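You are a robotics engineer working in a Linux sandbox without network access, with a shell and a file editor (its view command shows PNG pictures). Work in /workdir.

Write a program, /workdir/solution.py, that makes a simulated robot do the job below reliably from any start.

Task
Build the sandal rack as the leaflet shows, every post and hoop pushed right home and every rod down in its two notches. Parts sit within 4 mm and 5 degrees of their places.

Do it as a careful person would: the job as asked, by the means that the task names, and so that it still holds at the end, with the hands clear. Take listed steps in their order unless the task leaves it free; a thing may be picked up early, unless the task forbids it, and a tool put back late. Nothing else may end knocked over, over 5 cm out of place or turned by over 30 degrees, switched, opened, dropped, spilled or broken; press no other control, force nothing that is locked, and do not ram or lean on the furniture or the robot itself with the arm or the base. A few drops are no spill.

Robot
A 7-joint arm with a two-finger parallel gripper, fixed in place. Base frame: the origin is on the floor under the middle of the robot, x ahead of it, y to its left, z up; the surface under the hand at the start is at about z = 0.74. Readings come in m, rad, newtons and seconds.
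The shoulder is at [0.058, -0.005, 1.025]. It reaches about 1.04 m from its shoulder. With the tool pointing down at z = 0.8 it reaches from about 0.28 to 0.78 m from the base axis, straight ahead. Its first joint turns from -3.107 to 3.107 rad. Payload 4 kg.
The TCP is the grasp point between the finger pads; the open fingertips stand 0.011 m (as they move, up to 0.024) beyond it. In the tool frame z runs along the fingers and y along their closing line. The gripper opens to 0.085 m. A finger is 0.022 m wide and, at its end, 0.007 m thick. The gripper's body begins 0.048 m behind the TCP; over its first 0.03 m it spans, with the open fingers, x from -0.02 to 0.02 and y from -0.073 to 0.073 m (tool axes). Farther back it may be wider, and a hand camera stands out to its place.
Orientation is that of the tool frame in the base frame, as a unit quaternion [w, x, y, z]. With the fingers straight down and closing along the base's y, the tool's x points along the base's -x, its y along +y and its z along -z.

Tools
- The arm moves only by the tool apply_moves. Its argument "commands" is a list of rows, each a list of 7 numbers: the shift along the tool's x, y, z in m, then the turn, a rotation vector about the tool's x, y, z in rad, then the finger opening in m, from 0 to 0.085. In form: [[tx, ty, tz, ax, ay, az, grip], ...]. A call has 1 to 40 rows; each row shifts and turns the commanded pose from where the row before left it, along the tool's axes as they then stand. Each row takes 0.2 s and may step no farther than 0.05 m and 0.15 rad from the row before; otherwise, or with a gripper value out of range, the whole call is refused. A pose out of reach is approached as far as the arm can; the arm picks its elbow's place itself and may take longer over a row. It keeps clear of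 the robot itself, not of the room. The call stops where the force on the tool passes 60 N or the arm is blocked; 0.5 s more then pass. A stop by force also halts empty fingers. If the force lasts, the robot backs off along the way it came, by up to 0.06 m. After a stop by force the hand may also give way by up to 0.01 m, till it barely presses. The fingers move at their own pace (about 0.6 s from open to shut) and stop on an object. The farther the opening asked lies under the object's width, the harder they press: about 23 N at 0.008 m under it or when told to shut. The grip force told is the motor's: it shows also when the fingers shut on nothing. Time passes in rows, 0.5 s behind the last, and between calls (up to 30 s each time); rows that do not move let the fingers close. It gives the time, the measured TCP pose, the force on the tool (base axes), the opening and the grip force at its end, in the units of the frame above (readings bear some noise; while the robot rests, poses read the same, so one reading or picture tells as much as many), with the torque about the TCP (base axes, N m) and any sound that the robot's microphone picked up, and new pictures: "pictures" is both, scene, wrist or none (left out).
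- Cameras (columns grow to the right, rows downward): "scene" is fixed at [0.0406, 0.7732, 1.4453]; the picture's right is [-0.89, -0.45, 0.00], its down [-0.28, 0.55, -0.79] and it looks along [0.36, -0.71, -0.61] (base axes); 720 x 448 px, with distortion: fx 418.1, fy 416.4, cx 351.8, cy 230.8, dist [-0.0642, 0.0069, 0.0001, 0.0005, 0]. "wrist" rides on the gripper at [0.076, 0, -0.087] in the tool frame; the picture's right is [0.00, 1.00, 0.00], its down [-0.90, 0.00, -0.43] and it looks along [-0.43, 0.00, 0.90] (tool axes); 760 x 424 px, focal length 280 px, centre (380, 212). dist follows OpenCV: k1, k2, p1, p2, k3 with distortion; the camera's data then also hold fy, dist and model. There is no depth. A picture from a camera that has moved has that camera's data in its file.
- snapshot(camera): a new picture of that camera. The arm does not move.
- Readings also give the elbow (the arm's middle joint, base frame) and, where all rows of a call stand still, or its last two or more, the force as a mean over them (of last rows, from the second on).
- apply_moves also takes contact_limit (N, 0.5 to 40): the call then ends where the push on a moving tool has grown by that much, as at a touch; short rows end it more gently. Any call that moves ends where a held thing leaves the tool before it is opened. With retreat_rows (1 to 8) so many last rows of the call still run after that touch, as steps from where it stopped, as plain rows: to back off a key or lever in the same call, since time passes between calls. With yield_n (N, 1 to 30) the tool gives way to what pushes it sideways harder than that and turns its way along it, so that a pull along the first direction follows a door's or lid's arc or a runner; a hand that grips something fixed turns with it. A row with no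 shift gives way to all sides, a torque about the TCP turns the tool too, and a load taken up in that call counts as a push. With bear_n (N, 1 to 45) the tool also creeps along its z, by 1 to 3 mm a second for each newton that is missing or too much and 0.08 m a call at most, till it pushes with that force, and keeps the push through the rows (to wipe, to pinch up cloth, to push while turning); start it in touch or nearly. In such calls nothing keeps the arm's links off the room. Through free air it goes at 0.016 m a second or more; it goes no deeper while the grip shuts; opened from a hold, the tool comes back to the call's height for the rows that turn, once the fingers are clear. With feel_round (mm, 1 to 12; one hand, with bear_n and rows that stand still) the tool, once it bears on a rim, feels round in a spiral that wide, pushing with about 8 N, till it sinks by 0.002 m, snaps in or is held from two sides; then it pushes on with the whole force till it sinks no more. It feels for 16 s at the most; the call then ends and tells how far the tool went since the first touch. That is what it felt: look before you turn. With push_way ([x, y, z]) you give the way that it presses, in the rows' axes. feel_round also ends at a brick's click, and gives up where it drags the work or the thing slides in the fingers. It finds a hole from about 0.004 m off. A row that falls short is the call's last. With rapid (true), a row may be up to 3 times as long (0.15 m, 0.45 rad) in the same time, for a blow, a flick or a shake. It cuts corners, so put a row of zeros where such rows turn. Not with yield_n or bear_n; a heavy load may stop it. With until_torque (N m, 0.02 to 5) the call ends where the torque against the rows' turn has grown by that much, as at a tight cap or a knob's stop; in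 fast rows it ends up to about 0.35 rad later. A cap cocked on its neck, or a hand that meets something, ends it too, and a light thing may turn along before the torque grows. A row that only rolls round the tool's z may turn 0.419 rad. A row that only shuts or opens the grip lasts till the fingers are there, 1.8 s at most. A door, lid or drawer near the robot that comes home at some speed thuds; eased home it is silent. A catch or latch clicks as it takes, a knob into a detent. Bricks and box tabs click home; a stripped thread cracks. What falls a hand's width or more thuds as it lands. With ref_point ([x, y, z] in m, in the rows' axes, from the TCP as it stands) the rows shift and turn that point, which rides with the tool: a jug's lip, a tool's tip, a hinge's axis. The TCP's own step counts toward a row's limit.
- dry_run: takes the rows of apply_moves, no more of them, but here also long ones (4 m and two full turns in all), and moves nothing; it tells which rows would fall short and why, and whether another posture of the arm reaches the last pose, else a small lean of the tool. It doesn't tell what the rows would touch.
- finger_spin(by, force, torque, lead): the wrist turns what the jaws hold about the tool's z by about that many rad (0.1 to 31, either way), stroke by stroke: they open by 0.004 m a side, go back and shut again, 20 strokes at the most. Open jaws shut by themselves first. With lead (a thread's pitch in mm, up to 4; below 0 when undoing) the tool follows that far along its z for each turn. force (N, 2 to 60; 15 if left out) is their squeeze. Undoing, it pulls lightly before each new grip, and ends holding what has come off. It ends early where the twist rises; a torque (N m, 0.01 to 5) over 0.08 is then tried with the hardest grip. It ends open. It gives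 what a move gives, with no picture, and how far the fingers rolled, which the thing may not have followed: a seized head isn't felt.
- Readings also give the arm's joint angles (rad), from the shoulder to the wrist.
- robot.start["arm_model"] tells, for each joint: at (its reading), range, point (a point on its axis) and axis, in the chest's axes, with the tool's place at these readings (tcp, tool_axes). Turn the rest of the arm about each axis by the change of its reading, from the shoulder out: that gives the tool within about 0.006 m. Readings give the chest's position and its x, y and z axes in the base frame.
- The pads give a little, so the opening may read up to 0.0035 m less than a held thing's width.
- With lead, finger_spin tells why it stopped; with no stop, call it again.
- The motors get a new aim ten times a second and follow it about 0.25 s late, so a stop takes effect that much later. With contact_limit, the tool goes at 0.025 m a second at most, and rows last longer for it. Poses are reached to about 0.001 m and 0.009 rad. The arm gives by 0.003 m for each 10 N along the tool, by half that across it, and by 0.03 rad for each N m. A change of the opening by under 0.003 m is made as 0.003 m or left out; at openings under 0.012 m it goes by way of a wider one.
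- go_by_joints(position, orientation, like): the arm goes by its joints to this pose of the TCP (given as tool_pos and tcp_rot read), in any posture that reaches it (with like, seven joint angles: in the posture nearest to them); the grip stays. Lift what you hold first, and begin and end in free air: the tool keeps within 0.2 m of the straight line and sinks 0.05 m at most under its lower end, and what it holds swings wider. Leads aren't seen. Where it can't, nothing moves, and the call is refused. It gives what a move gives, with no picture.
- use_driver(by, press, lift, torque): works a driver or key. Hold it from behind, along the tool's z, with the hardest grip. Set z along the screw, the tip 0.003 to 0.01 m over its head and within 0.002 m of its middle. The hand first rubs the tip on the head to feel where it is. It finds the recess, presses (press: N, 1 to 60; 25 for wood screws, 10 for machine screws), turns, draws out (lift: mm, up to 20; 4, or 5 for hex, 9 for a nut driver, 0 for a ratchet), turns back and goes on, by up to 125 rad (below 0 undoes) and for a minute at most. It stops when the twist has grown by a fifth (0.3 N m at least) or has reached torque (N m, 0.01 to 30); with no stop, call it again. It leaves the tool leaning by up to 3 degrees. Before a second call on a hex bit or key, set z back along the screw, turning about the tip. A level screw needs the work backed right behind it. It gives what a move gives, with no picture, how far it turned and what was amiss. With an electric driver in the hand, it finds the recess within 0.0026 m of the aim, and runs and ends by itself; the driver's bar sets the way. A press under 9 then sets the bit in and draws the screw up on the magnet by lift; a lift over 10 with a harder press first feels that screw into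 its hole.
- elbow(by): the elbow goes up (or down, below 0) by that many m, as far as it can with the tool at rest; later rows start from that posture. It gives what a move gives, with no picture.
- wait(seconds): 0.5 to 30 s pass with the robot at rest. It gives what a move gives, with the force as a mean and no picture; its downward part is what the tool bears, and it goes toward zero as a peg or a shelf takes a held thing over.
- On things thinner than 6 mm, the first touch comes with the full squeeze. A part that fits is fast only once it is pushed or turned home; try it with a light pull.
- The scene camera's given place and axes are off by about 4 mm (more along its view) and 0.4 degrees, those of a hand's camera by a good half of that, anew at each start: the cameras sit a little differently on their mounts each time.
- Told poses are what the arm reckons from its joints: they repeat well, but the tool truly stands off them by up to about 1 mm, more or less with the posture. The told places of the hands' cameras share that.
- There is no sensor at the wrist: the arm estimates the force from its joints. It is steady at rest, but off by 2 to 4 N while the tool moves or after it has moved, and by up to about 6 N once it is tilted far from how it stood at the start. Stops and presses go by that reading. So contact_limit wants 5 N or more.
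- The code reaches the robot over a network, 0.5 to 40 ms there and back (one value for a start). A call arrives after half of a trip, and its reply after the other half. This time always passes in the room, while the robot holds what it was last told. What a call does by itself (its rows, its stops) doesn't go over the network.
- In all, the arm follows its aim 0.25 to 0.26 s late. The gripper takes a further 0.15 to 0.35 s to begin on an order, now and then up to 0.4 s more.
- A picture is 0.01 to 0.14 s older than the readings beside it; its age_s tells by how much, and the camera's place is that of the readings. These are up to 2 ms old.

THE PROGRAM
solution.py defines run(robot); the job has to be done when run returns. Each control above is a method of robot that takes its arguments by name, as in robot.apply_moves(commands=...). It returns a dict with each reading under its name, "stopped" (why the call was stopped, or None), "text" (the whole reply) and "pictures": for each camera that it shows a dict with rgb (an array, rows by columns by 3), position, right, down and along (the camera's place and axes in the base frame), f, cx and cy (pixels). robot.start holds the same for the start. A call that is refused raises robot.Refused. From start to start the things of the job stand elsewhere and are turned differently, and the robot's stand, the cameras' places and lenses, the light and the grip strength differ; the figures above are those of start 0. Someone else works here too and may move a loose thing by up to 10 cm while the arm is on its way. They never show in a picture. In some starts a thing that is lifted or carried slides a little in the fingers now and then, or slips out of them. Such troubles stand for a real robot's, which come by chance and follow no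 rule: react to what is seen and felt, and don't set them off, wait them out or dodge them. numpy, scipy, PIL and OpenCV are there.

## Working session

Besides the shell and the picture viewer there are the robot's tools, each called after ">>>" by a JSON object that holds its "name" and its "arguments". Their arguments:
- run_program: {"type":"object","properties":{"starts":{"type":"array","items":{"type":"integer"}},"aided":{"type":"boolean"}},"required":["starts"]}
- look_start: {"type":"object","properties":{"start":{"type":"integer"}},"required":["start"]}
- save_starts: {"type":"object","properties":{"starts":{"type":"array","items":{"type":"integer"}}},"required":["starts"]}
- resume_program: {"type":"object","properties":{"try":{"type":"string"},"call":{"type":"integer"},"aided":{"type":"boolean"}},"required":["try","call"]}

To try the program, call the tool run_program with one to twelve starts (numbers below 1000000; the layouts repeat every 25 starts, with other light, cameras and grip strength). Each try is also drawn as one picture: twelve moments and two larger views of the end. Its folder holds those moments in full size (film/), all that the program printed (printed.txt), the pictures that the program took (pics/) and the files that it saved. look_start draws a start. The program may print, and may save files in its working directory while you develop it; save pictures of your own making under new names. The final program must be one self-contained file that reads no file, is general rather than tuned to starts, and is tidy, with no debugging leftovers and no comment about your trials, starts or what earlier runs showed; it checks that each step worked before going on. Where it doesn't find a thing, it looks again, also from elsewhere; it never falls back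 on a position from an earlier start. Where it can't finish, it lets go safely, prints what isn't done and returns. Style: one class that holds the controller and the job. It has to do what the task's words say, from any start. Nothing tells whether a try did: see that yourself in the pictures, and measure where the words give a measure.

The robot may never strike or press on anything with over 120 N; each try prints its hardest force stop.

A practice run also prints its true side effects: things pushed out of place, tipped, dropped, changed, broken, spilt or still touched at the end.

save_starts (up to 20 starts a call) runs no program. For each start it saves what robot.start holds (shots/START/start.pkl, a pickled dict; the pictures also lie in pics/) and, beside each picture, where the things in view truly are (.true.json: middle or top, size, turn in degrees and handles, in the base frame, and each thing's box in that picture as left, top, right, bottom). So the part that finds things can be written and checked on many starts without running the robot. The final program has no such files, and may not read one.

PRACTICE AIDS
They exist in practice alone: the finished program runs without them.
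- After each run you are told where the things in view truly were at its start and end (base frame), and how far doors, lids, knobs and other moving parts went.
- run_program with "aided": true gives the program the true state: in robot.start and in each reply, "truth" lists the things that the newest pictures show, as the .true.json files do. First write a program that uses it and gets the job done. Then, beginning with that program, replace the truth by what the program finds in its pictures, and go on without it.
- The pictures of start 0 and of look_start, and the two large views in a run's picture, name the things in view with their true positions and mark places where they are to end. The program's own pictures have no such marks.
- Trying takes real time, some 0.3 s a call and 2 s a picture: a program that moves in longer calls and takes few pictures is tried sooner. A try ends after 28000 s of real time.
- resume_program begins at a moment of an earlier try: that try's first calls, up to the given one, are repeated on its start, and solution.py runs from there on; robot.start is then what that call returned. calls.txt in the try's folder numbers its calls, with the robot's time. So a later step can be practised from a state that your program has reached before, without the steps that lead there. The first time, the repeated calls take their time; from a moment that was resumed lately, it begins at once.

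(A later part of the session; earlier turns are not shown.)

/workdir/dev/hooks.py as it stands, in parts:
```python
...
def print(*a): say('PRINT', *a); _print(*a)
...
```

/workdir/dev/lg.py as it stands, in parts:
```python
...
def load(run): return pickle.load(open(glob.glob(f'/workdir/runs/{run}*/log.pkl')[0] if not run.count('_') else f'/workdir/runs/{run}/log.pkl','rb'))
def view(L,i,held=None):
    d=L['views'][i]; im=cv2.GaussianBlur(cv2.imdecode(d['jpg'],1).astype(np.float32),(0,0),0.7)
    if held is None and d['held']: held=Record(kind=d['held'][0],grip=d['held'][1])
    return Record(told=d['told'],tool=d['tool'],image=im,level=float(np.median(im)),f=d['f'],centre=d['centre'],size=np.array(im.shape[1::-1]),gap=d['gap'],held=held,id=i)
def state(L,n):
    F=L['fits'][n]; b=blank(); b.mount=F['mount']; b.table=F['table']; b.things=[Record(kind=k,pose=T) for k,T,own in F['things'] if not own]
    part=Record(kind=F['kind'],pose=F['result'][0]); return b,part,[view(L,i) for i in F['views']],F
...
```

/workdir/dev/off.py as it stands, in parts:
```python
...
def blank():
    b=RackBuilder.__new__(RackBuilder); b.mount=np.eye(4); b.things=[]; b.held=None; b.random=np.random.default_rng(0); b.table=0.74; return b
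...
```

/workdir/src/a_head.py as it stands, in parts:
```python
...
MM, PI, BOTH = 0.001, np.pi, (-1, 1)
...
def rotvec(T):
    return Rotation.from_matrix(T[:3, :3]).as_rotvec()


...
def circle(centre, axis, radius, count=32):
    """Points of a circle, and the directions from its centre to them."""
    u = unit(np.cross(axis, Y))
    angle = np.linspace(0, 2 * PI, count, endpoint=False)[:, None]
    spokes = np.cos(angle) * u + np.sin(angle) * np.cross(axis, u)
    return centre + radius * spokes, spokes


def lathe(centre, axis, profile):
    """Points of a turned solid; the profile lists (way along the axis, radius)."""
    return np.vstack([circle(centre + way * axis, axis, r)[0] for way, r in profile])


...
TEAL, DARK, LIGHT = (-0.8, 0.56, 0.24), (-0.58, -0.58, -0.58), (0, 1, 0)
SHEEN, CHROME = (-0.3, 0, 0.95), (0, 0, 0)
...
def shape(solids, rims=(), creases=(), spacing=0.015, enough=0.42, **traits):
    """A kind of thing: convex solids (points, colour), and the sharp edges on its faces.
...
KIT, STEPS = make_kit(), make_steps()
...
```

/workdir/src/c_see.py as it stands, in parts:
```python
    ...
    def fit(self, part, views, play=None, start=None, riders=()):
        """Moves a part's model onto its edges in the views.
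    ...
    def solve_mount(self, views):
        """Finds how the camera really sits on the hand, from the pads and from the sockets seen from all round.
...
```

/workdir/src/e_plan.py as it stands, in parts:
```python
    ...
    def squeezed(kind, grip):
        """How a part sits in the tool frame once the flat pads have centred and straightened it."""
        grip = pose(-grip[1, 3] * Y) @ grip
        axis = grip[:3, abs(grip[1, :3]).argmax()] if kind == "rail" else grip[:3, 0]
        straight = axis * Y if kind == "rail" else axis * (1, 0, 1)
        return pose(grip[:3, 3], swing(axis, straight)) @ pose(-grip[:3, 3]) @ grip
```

```bash
cd /workdir && grep -n -B12 -A3 "slipped" runs/013_start0/trace.txt | cut -c1-260; sed -n 420,432p runs/013_start13/trace.txt; grep -n -A45 "SLOT 18" runs/013_start23/trace.txt | cut -c1-200 | head -70
```

```text
166-    TRUE rack base [0.52, -0.15, 0.755] -83.0 0 [0.74, 0.771]
167-    TRUE side rail [0.501, 0.008, 0.867] -83.0 0 [0.845, 0.889]
168-SLOT 6 rod call 115 view 55 t 346.1
169-    plan [363.2 290.6 757.3] g 0.5 cost 0.6 tilt 0 [-0.   0.5 -0.8]
170-    probe 117 10 left [ 0.9 -0.5 -0. ] z 841.5 F [0.9, 0.3, 0.1]  gap 0.0323
171-    fit 63 rod [55] [0.6, -0.1, -0.1, 1.5, -0.0, -1.3] 0.98 145
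172-    fit 64 rod [8, 55, 55] [0.6, -0.1, -0.2, 0.8, -0.0, -1.3] 0.89 479
173-    probe 118 8 left [-0.1 -0.4 -0.1] z 771.2 F [1.5, 0.2, 2.2]  gap 0.0323
174-    probe 120 30 left [ 1.2  0.1 -0.4] z 810.9 F [0.4, -0.9, -2.6]  gap 0.0117
175-    fit 65 rod [56] [0.0, -0.0, -0.0, 0.1, 0.0, -0.0] 0.93 109
176-    SOUND 121 ['heard: thud']
177-    STOP 121 stopped in row 6: the held thing left the tool; the commanded pose is now the measured one [ 0.3  0.4 -0.6  1.7  0.3  1.1  0.5] [0.3753, 0.2785, 0.9531] [0.2, 0.9, -1.6] 0.0
178:PRINT Setback: a rod slipped out of the fingers.
179-    fit 66 base [63, 64, 65] [-0.1, 0.1, 0.0, 0.0, 0.0, 0.2] 0.85 2317
180-    fit 67 hoop [63, 64, 65] [0.4, -0.1, -0.4, -1.4, 7.1, -0.9] 0.91 954
181-    fit 68 hoop [63, 64, 65] [0.4, 0.0, -0.2, -4.2, -5.6, -1.6] 0.9 877
    TRUE rack base [0.504, -0.068, 0.755] -87.0 0 [0.74, 0.771]
    TRUE side rail [0.512, -0.228, 0.991] -87.0 0 [0.969, 1.013]
SLOT 14 rail call 283 view 122 t 820.7
    plan [ 722.6 -615.7  761.6] g 10.6 cost 13.6 tilt 43 [ 0.7  0.8 -1.8]
    probe 285 10 left [0.4 0.7 0.1] z 844.4 F [0.9, 0.8, 1.0]  gap 0.07
    fit 167 rail [122] [0.3, 0.0, 0.9, -0.1, -0.5, -1.4] 0.91 298
    fit 168 rail [82, 122, 122] [0.3, -0.0, 0.8, -4.3, -3.2, -0.9] 0.91 1052
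    probe 286 8 left [ 0.4  0.1 -0.2] z 781.0 F [0.8, 1.9, 1.7]  gap 0.07
    probe 288 30 left [ 0.3  0.1 -1.2] z 821.5 F [-0.1, 1.8, 0.6]  gap 0.034
    probe 289 8 left [-0.4 -0.   2.1] z 783.6 F [-0.5, 1.4, 4.3]  gap 0.0336
PRINT Setback: a rail sat askew in the fingers.
    fit 169 base [130, 131, 132] [-0.3, -0.2, 0.0, 0.0, 0.0, -1.0] 0.67 1627
    fit 170 hoop [130, 131, 132] [0.1, 0.2, 0.2, -3.9, 5.7, -0.5] 0.89 759
626:SLOT 18 hoop call 441 view 175 t 1232.4
627-    plan [635.5 301.  816.2] g 0 cost 0.2 tilt 1 [-0.   1.2 -1.1]
628-    probe 443 10 left [ 1.2  0.7 -0.3] z 890.1 F [-1.6, 0.3, 0.4]  gap 0.0363
629-    fit 241 hoop [175] [-0.7, -0.4, -0.6, -0.9, -0.6, 2.5] 0.97 332
630-    fit 242 hoop [106, 175, 175] [-0.6, -0.5, 0.1, 7.0, -0.0, 3.3] 0.92 1447
631-    probe 444 8 left [ 0.3 -1.4  0.2] z 820.6 F [-0.7, -0.9, 0.4]  gap 0.0363
632-    probe 446 30 left [ 0.3  0.3 -0.4] z 860.5 F [-1.6, -1.5, 1.0]  gap 0.0156
633-    fit 243 hoop [176] [0.0, -0.9, -0.0, -1.1, 0.0, -0.0] 0.83 264
634-    grip v 178 [0.7, -0.2, 0.6, 2.2, -18.4, 0.6] feet [[-0.6, -0.4, -1.0], [-0.6, -0.3, 2.2]] 0.84 270
635-    fit 244 base [178] [0.4, 0.4, 0.0, 0.0, 0.0, -1.4] 0.6 175
636-    probe 450 6 left [-0.1  0.1 -0.9] z 1099.6 F [-0.8, 0.1, 1.6]  gap 0.0156
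637-    grip v 179 [-0.0, -0.1, 0.0, -0.0, 0.7, 0.3] feet [[0.0, -0.1, 0.1], [0.0, -0.0, -0.0]] 0.81 245
638-    fit 245 base [178, 179] [-0.2, -0.1, 0.0, 0.0, 0.0, -0.7] 0.6 326
639-    probe 451 6 left [-0.2 -0.3 -0.3] z 1091.3 F [0.3, -0.7, 2.2]  gap 0.0156
640-    settle 2 [[-0.2, -0.4, -0.3], [-0.0, -0.4, -0.2]]
641-    probe 453 5 left [0.4 0.1 0.4] z 1080.7 F [0.3, -0.2, 0.6]  gap 0.0156
642-    grip v 180 [-0.9, 0.0, 1.1, -0.0, -7.6, 0.3] feet [[-1.4, -0.0, 0.5], [-1.4, 0.0, 1.8]] 0.79 230
643-    probe 455 12 left [ 1.3 -0.3  5.9] z 1067.6 F [-2.4, -2.1, 1.7] stop gap 0.0156
644-    grip v 182 [-0.7, -0.1, -0.4, 2.0, -3.6, -1.7] feet [[-0.9, -0.1, -0.7], [-0.9, -0.4, -0.1]] 0.76 209
645-  peck [0. 0. 0.] [-0.4 -2.9] True
646-    fit 246 base [183, 184] [-0.3, -0.3, 0.0, 0.0, 0.0, 0.5] 0.58 358
647-    fit 247 hoop [183, 184] [1.5, -0.1, 1.9, -13.3, -12.2, 16.6] 0.63 164
648-    fit 248 hoop [183, 184] [1.9, -1.4, -7.2, -8.4, 9.7, 14.9] 0.59 115
649-    fit 249 hoop [183, 184] [0.1, -0.4, 1.6, 0.2, 40.6, -9.1] 0.24 -350
650-  inspect [1.4 2.7]
651-    TRUE rack base [0.449, -0.039, 0.755] -177.0 0 [0.74, 0.771]
652-    probe 460 10 left [0.1 0.3 0.4] z 1106.8 F [-0.6, -1.4, 1.0]  gap 0.0
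653-    probe 462 35 left [ 4.9 -0.4 26.8] z 1093.2 F [-1.2, -0.8, 7.8] stop gap 0.0
654-    probe 465 10 left [0.3 0.5 0. ] z 1108.0 F [-1.5, -1.2, 1.2]  gap 0.0
655-    probe 467 35 left [ 0.9 -0.3 25.5] z 1093.5 F [-1.3, -1.3, 5.6] stop gap 0.0
656-    fit 250 base [188, 189] [-0.6, 0.0, 0.0, 0.0, 0.0, 2.2] 0.58 431
657-    fit 251 hoop [188, 189] [-0.3, -0.0, -0.7, 5.1, 25.7, -1.5] 0.6 120
658-    fit 252 hoop [188, 189] [-0.3, 0.0, -10.5, 5.8, 20.1, -2.5] 0.59 113
659-    fit 253 hoop [188, 189] [3.2, -2.1, -13.1, 5.3, -15.3, 3.2] 0.38 -67
660-  inspect [ 0.1 -0.4]
661-    TRUE rack base [0.449, -0.039, 0.755] -177.0 0 [0.74, 0.771]
662-SLOT 19 hoop call 469 view 190 t 1321.2
663-    plan [685.3 301.  816.3] g 0.5 cost 0.7 tilt 10 [-0.1  1.  -1. ]
664-    probe 471 10 left [ 1.5 -0.   0.5] z 889.5 F [-2.1, -0.7, 1.2]  gap 0.0464
665-    fit 254 hoop [190] [-0.4, 0.0, -1.1, -0.2, -6.6, 0.7] 0.94 254
666-    fit 255 hoop [106, 190, 190] [-0.4, 0.1, -0.8, -1.0, -13.9, 2.4] 0.85 992
667-    probe 472 8 left [-0.9 -0.9 -0.2] z 819.1 F [-1.2, -1.1, 1.0]  gap 0.0464
668-    probe 474 30 left [0.9 0.6 1. ] z 860.5 F [-0.8, -1.4, 1.0]  gap 0.0156
669-    fit 256 hoop [191] [0.0, -1.0, -0.0, -5.2, -0.0, -0.0] 0.7 153
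670-    probe 476 10 left [0.3 0.6 0.2] z 1133.5 F [-2.3, -1.0, 1.9]  gap 0.0156
671-    grip v 192 [1.3, 0.2, 0.8, -15.0, -37.6, 0.4] feet [[-1.3, 1.2, -2.3], [-1.4, 1.3, 4.1]] 0.82 225
```

```bash
cd /workdir/dev && python3 lg.py 013_start23 g178 g180 f247.0 f247.1 s=1.3 c=2
```

```text
(no output)
```

View /workdir/pics/a.png

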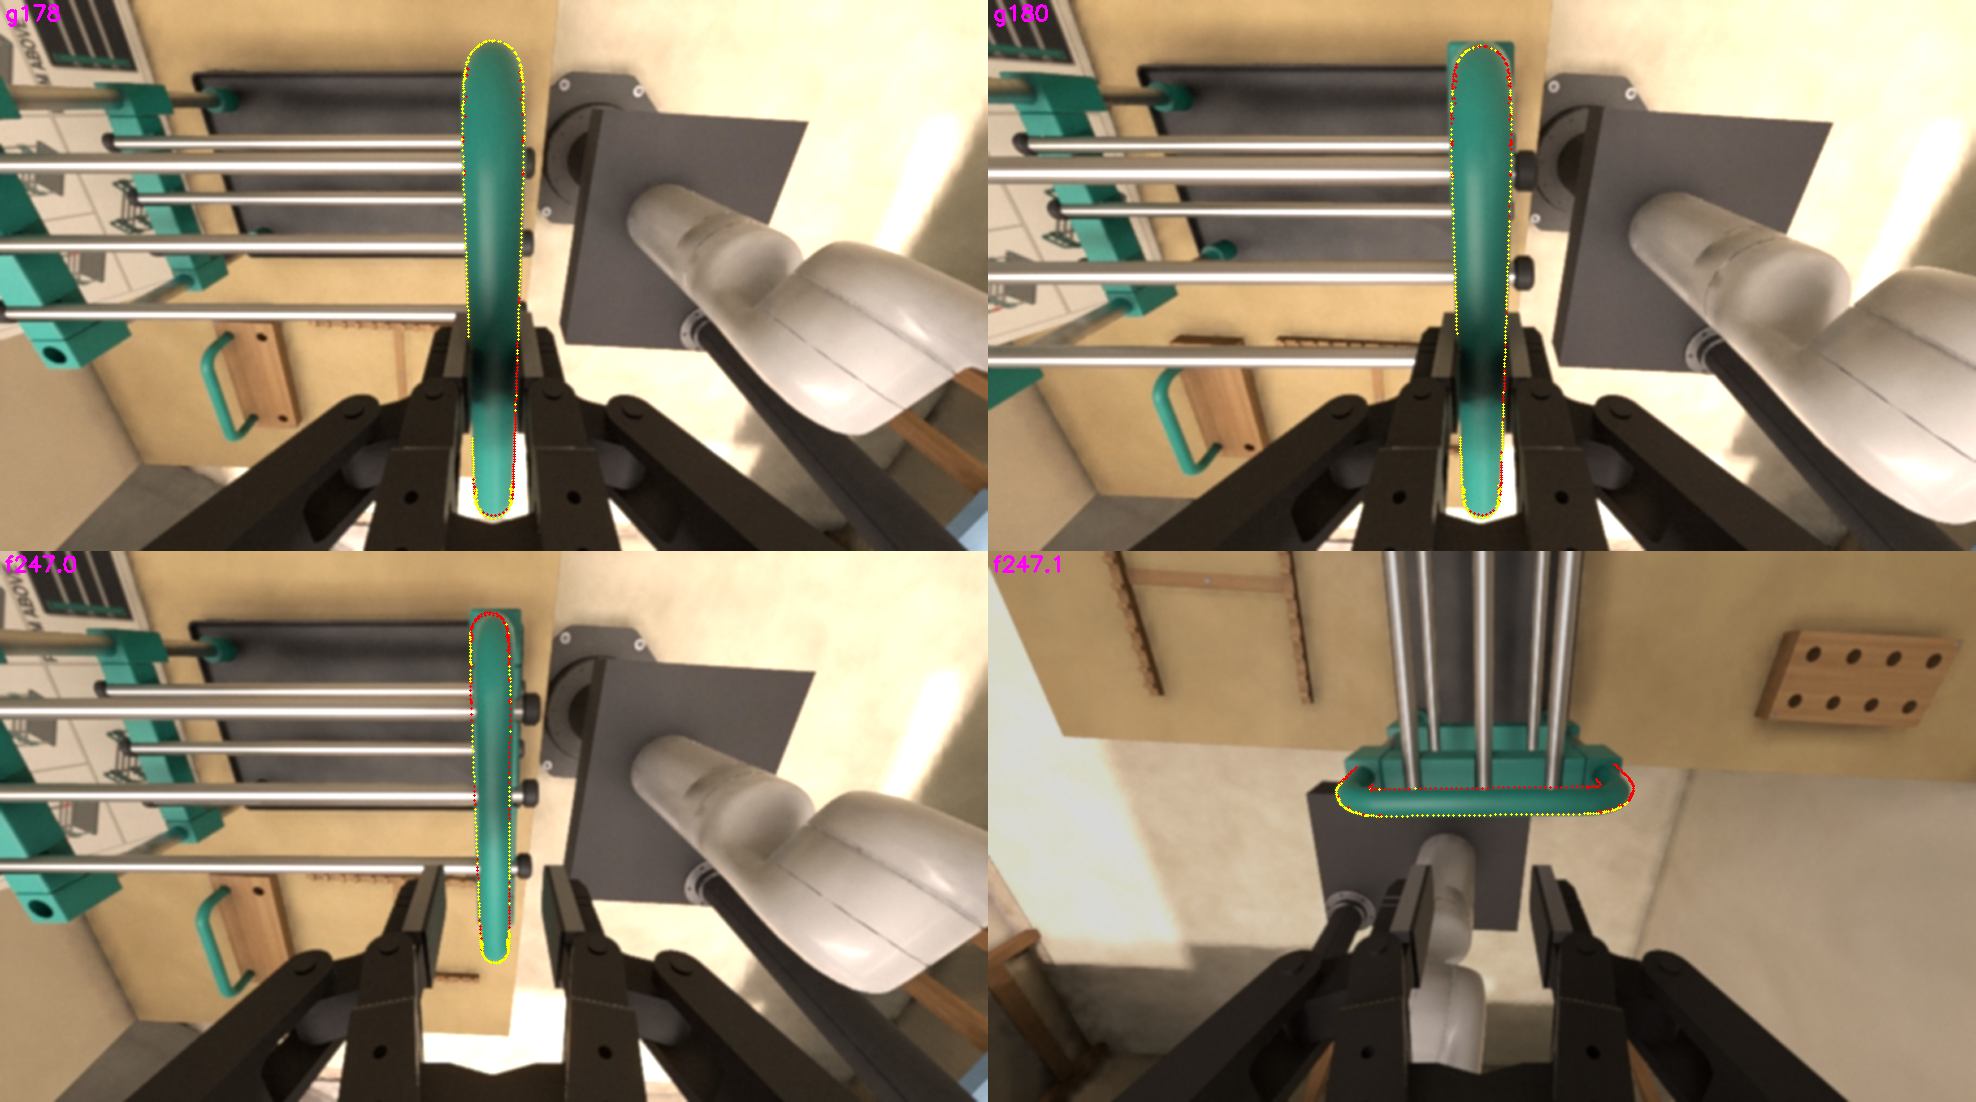

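```bash
cd /workdir/dev && cat t20.py; cat > t21.py <<'E'
from lg import *
def hoop(r=7.8,R=25,col=TEAL,half=85):
    bend = [circle((half-R + R * np.sin(a), 0, R * np.cos(a) - R), (np.cos(a), 0, -np.sin(a)), r)[0]
            for a in np.linspace(0, PI / 2, 6)] + [lathe(half * X, Z, ((-62, r), (-70, 6.2)))]
    rings = [ring * (-1, 1, 1) for ring in bend[::-1]] + bend
    s=shape([(np.vstack(pair), col) for pair in zip(rings, rings[1:])]); KIT['hoop'].solids=s.solids
def calib(L):
    b=blank(); V=[view(L,i) for i in list(range(9,13))+list(range(1,9))]
    b.base=Record(kind='base',pose=L['fits'][0]['result'][0]); b.things=[b.base]; b.solve_mount(V); b.solve_mount(V); return b.mount
def d6(A, B): return np.r_[(A - B)[:3, 3] * 1e3, rotvec(A @ inv(B)) * 1e3].round(1)
if __name__=='__main__':
  for run in ('013_start23','011_start3','011_start10'):
    L=load(run); M=calib(L); print(run,d6(M,np.eye(4)))
    F=[n for n,f in enumerate(L['fits']) if f['kind']=='hoop' and f['held']]
    for n in F:
      for r,R,col in ((7.8,25,TEAL),(7.8,25,CHROME),(8,25,CHROME),(8,22,CHROME),(8,28,CHROME)):
        hoop(r,R,col)
        b,p,V,f=state(L,n-1); b.mount=M; p.pose=b.fit(p,V).pose
        v=view(L,L['fits'][n]['views'][0]); g0=L['fits'][n]['start']@inv(f['result'][0])@p.pose; g0=b.squeezed('hoop',g0)
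        b.held=v.held=Record(kind='hoop',grip=g0)
        m=b.fit(b.held,[v],(0.002,0.001,0.003,0.01,0.06,0.004)); m2=b.fit(b.held,[v],(0.00001,0.001,0.003,0.01,0.06,0.004))
        print('  ',n,r,R,col==TEAL,d6(m.pose,g0),round(m.share,2),d6(m2.pose,g0),round(m2.share,2))
E
python3 t21.py
```

```text
from lg import *
import off
ls=off.least_squares; R=[]
def spy(*a,**k): r=ls(*a,**k); R.append(r); return r
off.least_squares=spy
for run in ['011_start0','011_start10','011_start3','013_start13','013_start16','011_start23','013_start23']:
    L=load(run); b=blank(); b.base=Record(kind='base',pose=L['fits'][0]['result'][0]); b.things=[b.base]; V=[view(L,i) for i in range(1,13)]; t=time.time()
    ok=b.solve_mount(V),b.solve_mount(V); x=R[-1].x*1e3; rows=[]
    for n,d in enumerate(L['views']):
        if d['held'] and d['held'][0]=='post' and not L['views'][n-1]['held'] and abs(d['held'][1][2,0])>.99:
            b.held=p=Record(kind='post',grip=d['held'][1]); m=b.fit(p,[view(L,n,p)],(0.0007,0.0015,0.0007,0.01,0.005,0.0)); P=[(.06,0,0),(-.06,0,0)]; rows.append(((moved(m.pose,P)-moved(p.grip,P))*1e3).ravel()[:5])
    print(run,ok,round(time.time()-t),x[:6].round(1),'z',round(b.table*1e3,1),'res',np.percentile(abs(R[-1].fun),85).round(2),'post',np.mean(rows,0).round(1),'views',x[-12:].round(1))
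013_start23 [ 0.6 -0.8 -4.  -0.9 -1.6  1.2]
   243 7.8 25 True [ 0.2  0.2 -0.5 -1.1 -7.   2.9] 0.88 [-0.   0.2 -0.6 -2.  -2.8  2.4] 0.88
   243 7.8 25 False [  0.7   0.1  -0.3   1.9 -21.3   5.9] 0.86 [-0.   0.1 -0.7 -3.9 -7.6  6.1] 0.86
   243 8 25 False [  1.6   0.    1.    3.3 -41.    6.2] 0.87 [-0.  -0.1 -0.9  0.1 -4.   4.1] 0.69
   243 8 22 False [  1.3   0.1   0.1   1.9 -37.1   5.7] 0.85 [ -0.1  -0.1  -1.2   0.6 -10.5   4.6] 0.81
   243 8 28 False [  1.8  -0.    1.6   7.9 -40.8   6.6] 0.85 [-0.  -0.2 -0.5  2.8 -0.6  4. ] 0.67
   256 7.8 25 True [  0.2   0.2  -1.  -13.3 -13.1   0.2] 0.69 [ -0.    0.2  -1.  -21.6  -9.1   0.2] 0.71
   256 7.8 25 False [  0.4   0.4  -0.6 -26.7 -13.6  -3. ] 0.76 [ -0.1   0.4  -0.3 -46.8 -14.6  -1.9] 0.83
   256 8 25 False [  1.    0.3   0.9 -30.5 -33.3  -2.6] 0.84 [ -0.1   0.4   0.3 -34.5 -16.5  -1.7] 0.81
   256 8 22 False [  1.1   0.3   0.5 -34.2 -41.2  -3. ] 0.84 [ -0.1   0.4  -0.2 -12.4 -19.7  -3. ] 0.7
   256 8 28 False [  1.1   0.3   0.6 -21.2 -35.8  -0.4] 0.8 [ -0.    0.4   0.3 -25.5 -12.9   0.4] 0.78
011_start3 [-1.1  0.2  1.9  3.5 -1.3  0.7]
011_start10 [ 0.2  1.5  1.9  0.4  0.7 -2.4]
```

```bash
cd /workdir && for s in 0 13 16 23; do echo "== $s"; grep "grip v\|SLOT.*\(rail\|hoop\)\|peck.*\] \[.* .*\] " runs/013_start$s/trace.txt | grep -v "^  peck.*\] \[[^ ]*\] " | sed 's/grip v \([0-9]*\) \[[^]]*\] feet/g\1/' | awk '/SLOT/{printf "\n%s %s:", $2,$3; next} {printf " %s", $0}' | sed 's/  */ /g; s/, /,/g' | cut -c1-330; done
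```

```text
== 0

4 rail: g40 [[0.2,-0.2,0.0],[0.2,-0.0,0.3]] 0.76 178 g41 [[0.1,0.5,0.0],[0.1,0.0,-0.1]] 0.78 188 g42 [[-0.5,0.3,-0.2],[-0.5,-0.3,1.0]] 0.81 216 g43 [[0.0,0.0,-0.2],[0.0,0.1,0.0]] 0.79 203 peck [0. 0. 0.] [-0.1 -1.4] True
5 rail: g48 [[-0.6,0.0,-0.4],[-0.6,-0.0,-0.1]] 0.88 241 g49 [[-0.0,0.1,0.0],[-0.0,-0.0,0.1]] 0.89 247 g50 [[0.0,-0.0,0.0],[0.0,-0.0,0.0]] 0.89 247 g52 [[-0.0,-0.2,-0.8],[-0.3,0.2,0.4]] 0.89 249 peck [0. 0. 0.] [-0. -0.] True
== 13

4 rail: g39 [[-1.3,0.4,-0.8],[-1.4,-0.1,1.3]] 0.76 184 g40 [[-0.1,0.0,-0.2],[-0.1,-0.0,-0.1]] 0.76 183 g41 [[0.1,0.0,0.1],[0.1,0.0,-0.1]] 0.75 173 g43 [[-0.1,0.0,-0.1],[-0.1,0.1,0.3]] 0.73 160 peck [0. 0. 0.] [ 0.1 -1.7] True
5 rail: g48 [[0.3,0.2,-0.6],[0.4,0.2,-0.7]] 0.69 123 g49 [[0.5,-0.5,7.0],[1.6,0.1,0.9]] 0.72 147 g50 [[-0.5,0.1,-7.1],[-1.6,-0.0,-0.9]] 0.78 180 peck [0. 0. 0.] [18.6 13.1] False g51 [[0.0,0.1,-0.2],[0.0,-0.0,-0.2]] 0.76 168 g52 [[0.0,0.2,-0.0],[0.0,-0.0,-0.0]] 0.71 139 g54 [[-0.0,0.2,-0.1],[-0.0,-0.0,0.0]] 0.66 106 peck [0. 0. 
13 rail: g116 [[0.1,-0.1,-0.8],[0.1,-0.1,-0.7]] 0.66 108 g117 [[0.0,-0.7,-0.0],[0.0,-0.2,0.0]] 0.74 154 g118 [[-0.0,-0.4,-0.0],[-0.0,-0.0,0.0]] 0.77 168 g119 [[-0.0,-0.1,-0.0],[-0.0,0.0,0.1]] 0.77 168 peck [0. 0. 0.] [-0.1 -0.4] True
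14 rail:
14 rail:
== 16

4 rail: g40 [[-1.0,0.1,-0.9],[-1.0,-0.2,1.8]] 0.79 189 g41 [[0.0,-0.1,0.0],[0.0,0.0,-0.0]] 0.77 178 g42 [[0.0,0.1,0.0],[0.0,0.0,-0.0]] 0.79 190 g44 [[-0.3,0.4,-0.8],[-0.3,0.1,0.6]] 0.84 224 peck [0. 0. 0.] [ 1.2 -1.8] True
5 rail: g49 [[-0.1,-0.9,-0.1],[-0.1,-0.0,0.7]] 0.82 212 g50 [[-0.4,-0.3,-0.1],[-0.4,-0.3,1.0]] 0.8 199 g51 [[-0.0,0.1,0.0],[-0.0,-0.1,0.1]] 0.77 178 g53 [[-0.1,-0.1,-0.1],[-0.1,-0.1,0.1]] 0.76 175 peck [0. 0. 0.] [-0. -1.9] True peck [0. 0. 0.] [2.1 1.5] True peck [0. 0. 0.] [-2.1 -1. ] True peck [0. 0. 0.] [-2.6 -0.8] True
13 rail: g100 [[-0.3,-0.4,-0.4],[-0.3,0.2,1.5]] 0.83 218 g101 [[-0.2,-0.3,0.1],[-0.2,-0.1,0.5]] 0.76 175 g103 [[-0.7,0.5,-2.4],[-0.8,-0.2,1.8]] 0.83 218 g105 [[0.0,0.0,0.0],[0.0,-0.0,-0.0]] 0.84 220 peck [0. 0. 0.] [ 0.8 -2.1] True
14 rail: g110 [[0.2,-0.0,0.4],[0.1,0.3,0.4]] 0.26 -139 g111 [[0.1,-0.0,0.1],[-0.1,0.0,-0.1]] 0.3 -115 g112 [[0.3,-0.1,0.1],[-0.1,0.3,-0.5]] 0.27 -131 g113 [[-0.4,-0.1,-1.0],[-0.1,0.3,-0.6]] 0.2 -176 peck [0. 0. 0.] [-3.1 -5.1] True
14 rail:
14 rail:
14 rail:
14 rail:
14 rail:
14 rail:
== 23

4 rail: g47 [[-0.2,-0.5,-0.1],[-0.2,-0.2,-0.1]] 0.71 154 g48 [[-0.0,-0.1,-0.0],[-0.0,0.0,0.0]] 0.73 170 g50 [[-1.0,-0.0,-3.0],[-1.2,0.3,3.2]] 0.78 196 peck [0. 0. 0.] [21.6 14.9] False g51 [[0.1,-0.1,0.3],[0.1,0.0,0.2]] 0.73 165 g53 [[-0.0,0.0,0.1],[-0.0,0.0,0.1]] 0.73 164 g55 [[0.0,0.0,-0.1],[0.0,-0.0,-0.0]] 0.76 186 peck [0. 0
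5 rail: g60 [[-0.0,-0.1,-0.2],[0.0,-0.0,-0.3]] 0.76 166 g61 [[-0.0,-0.0,-0.0],[0.0,0.0,-0.0]] 0.77 174 g62 [[-0.0,-0.0,-0.0],[-0.0,-0.0,-0.0]] 0.75 164 g64 [[0.0,0.0,-0.0],[-0.0,-0.0,0.0]] 0.76 166 peck [0. 0. 0.] [0.2 0.1] True peck [0. 0. 0.] [-2.1 -2.6] True peck [0. 0. 0.] [-4.2 -3.6] True peck [0. 0. 0.] [-4. -3.4] True pec
13 rail: g139 [[-0.0,-0.2,0.4],[-0.1,-0.1,1.0]] 0.86 205 g140 [[-0.1,0.0,-0.1],[-0.2,-0.0,0.3]] 0.82 182 g142 [[-0.0,0.1,0.6],[-0.1,0.1,1.0]] 0.8 173 peck [0. 0. 0.] [16.7 15.9] False g143 [[-0.4,-0.2,-2.7],[-1.6,0.2,2.1]] 0.87 200 g144 [[0.0,-0.0,-0.0],[-0.0,-0.0,0.0]] 0.84 187 g146 [[0.1,0.0,-0.2],[-0.0,0.0,0.0]] 0.84 184 peck
14 rail: g151 [[-0.4,0.1,-0.9],[-0.4,0.0,-0.9]] 0.71 125 g152 [[-0.1,0.0,-0.0],[0.0,0.1,-0.1]] 0.74 145 g153 [[-0.0,0.0,0.1],[0.1,0.0,-0.0]] 0.76 156 g154 [[-0.0,-0.0,0.0],[-0.0,0.0,0.0]] 0.76 156 peck [0. 0. 0.] [-0.5 -0.7] True peck [0. 0. 0.] [-3.3 -2. ] True peck [0. 0. 0.] [-2.7 -2.2] True peck [0. 0. 0.] [-5.6 -4.2] True
18 hoop: g178 [[-0.6,-0.4,-1.0],[-0.6,-0.3,2.2]] 0.84 270 g179 [[0.0,-0.1,0.1],[0.0,-0.0,-0.0]] 0.81 245 g180 [[-1.4,-0.0,0.5],[-1.4,0.0,1.8]] 0.79 230 g182 [[-0.9,-0.1,-0.7],[-0.9,-0.4,-0.1]] 0.76 209 peck [0. 0. 0.] [-0.4 -2.9] True
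19 hoop: g192 [[-1.3,1.2,-2.3],[-1.4,1.3,4.1]] 0.82 225 g193 [[0.0,-0.1,-0.0],[0.0,0.0,-0.0]] 0.76 188 g195 [[-2.4,0.3,-2.6],[-3.0,0.4,6.2]] 0.76 172 peck [0. 0. 0.] [20.6 10.2] False g196 [[-2.1,-1.0,4.2],[-2.1,-1.3,4.0]] 0.79 194 g197 [[-0.0,-0.1,-0.4],[-0.1,0.1,-0.3]] 0.7 139 g198 [[-0.0,-0.0,-0.2],[-0.0,0.0,-0.3]] 0.7 134 pe
```

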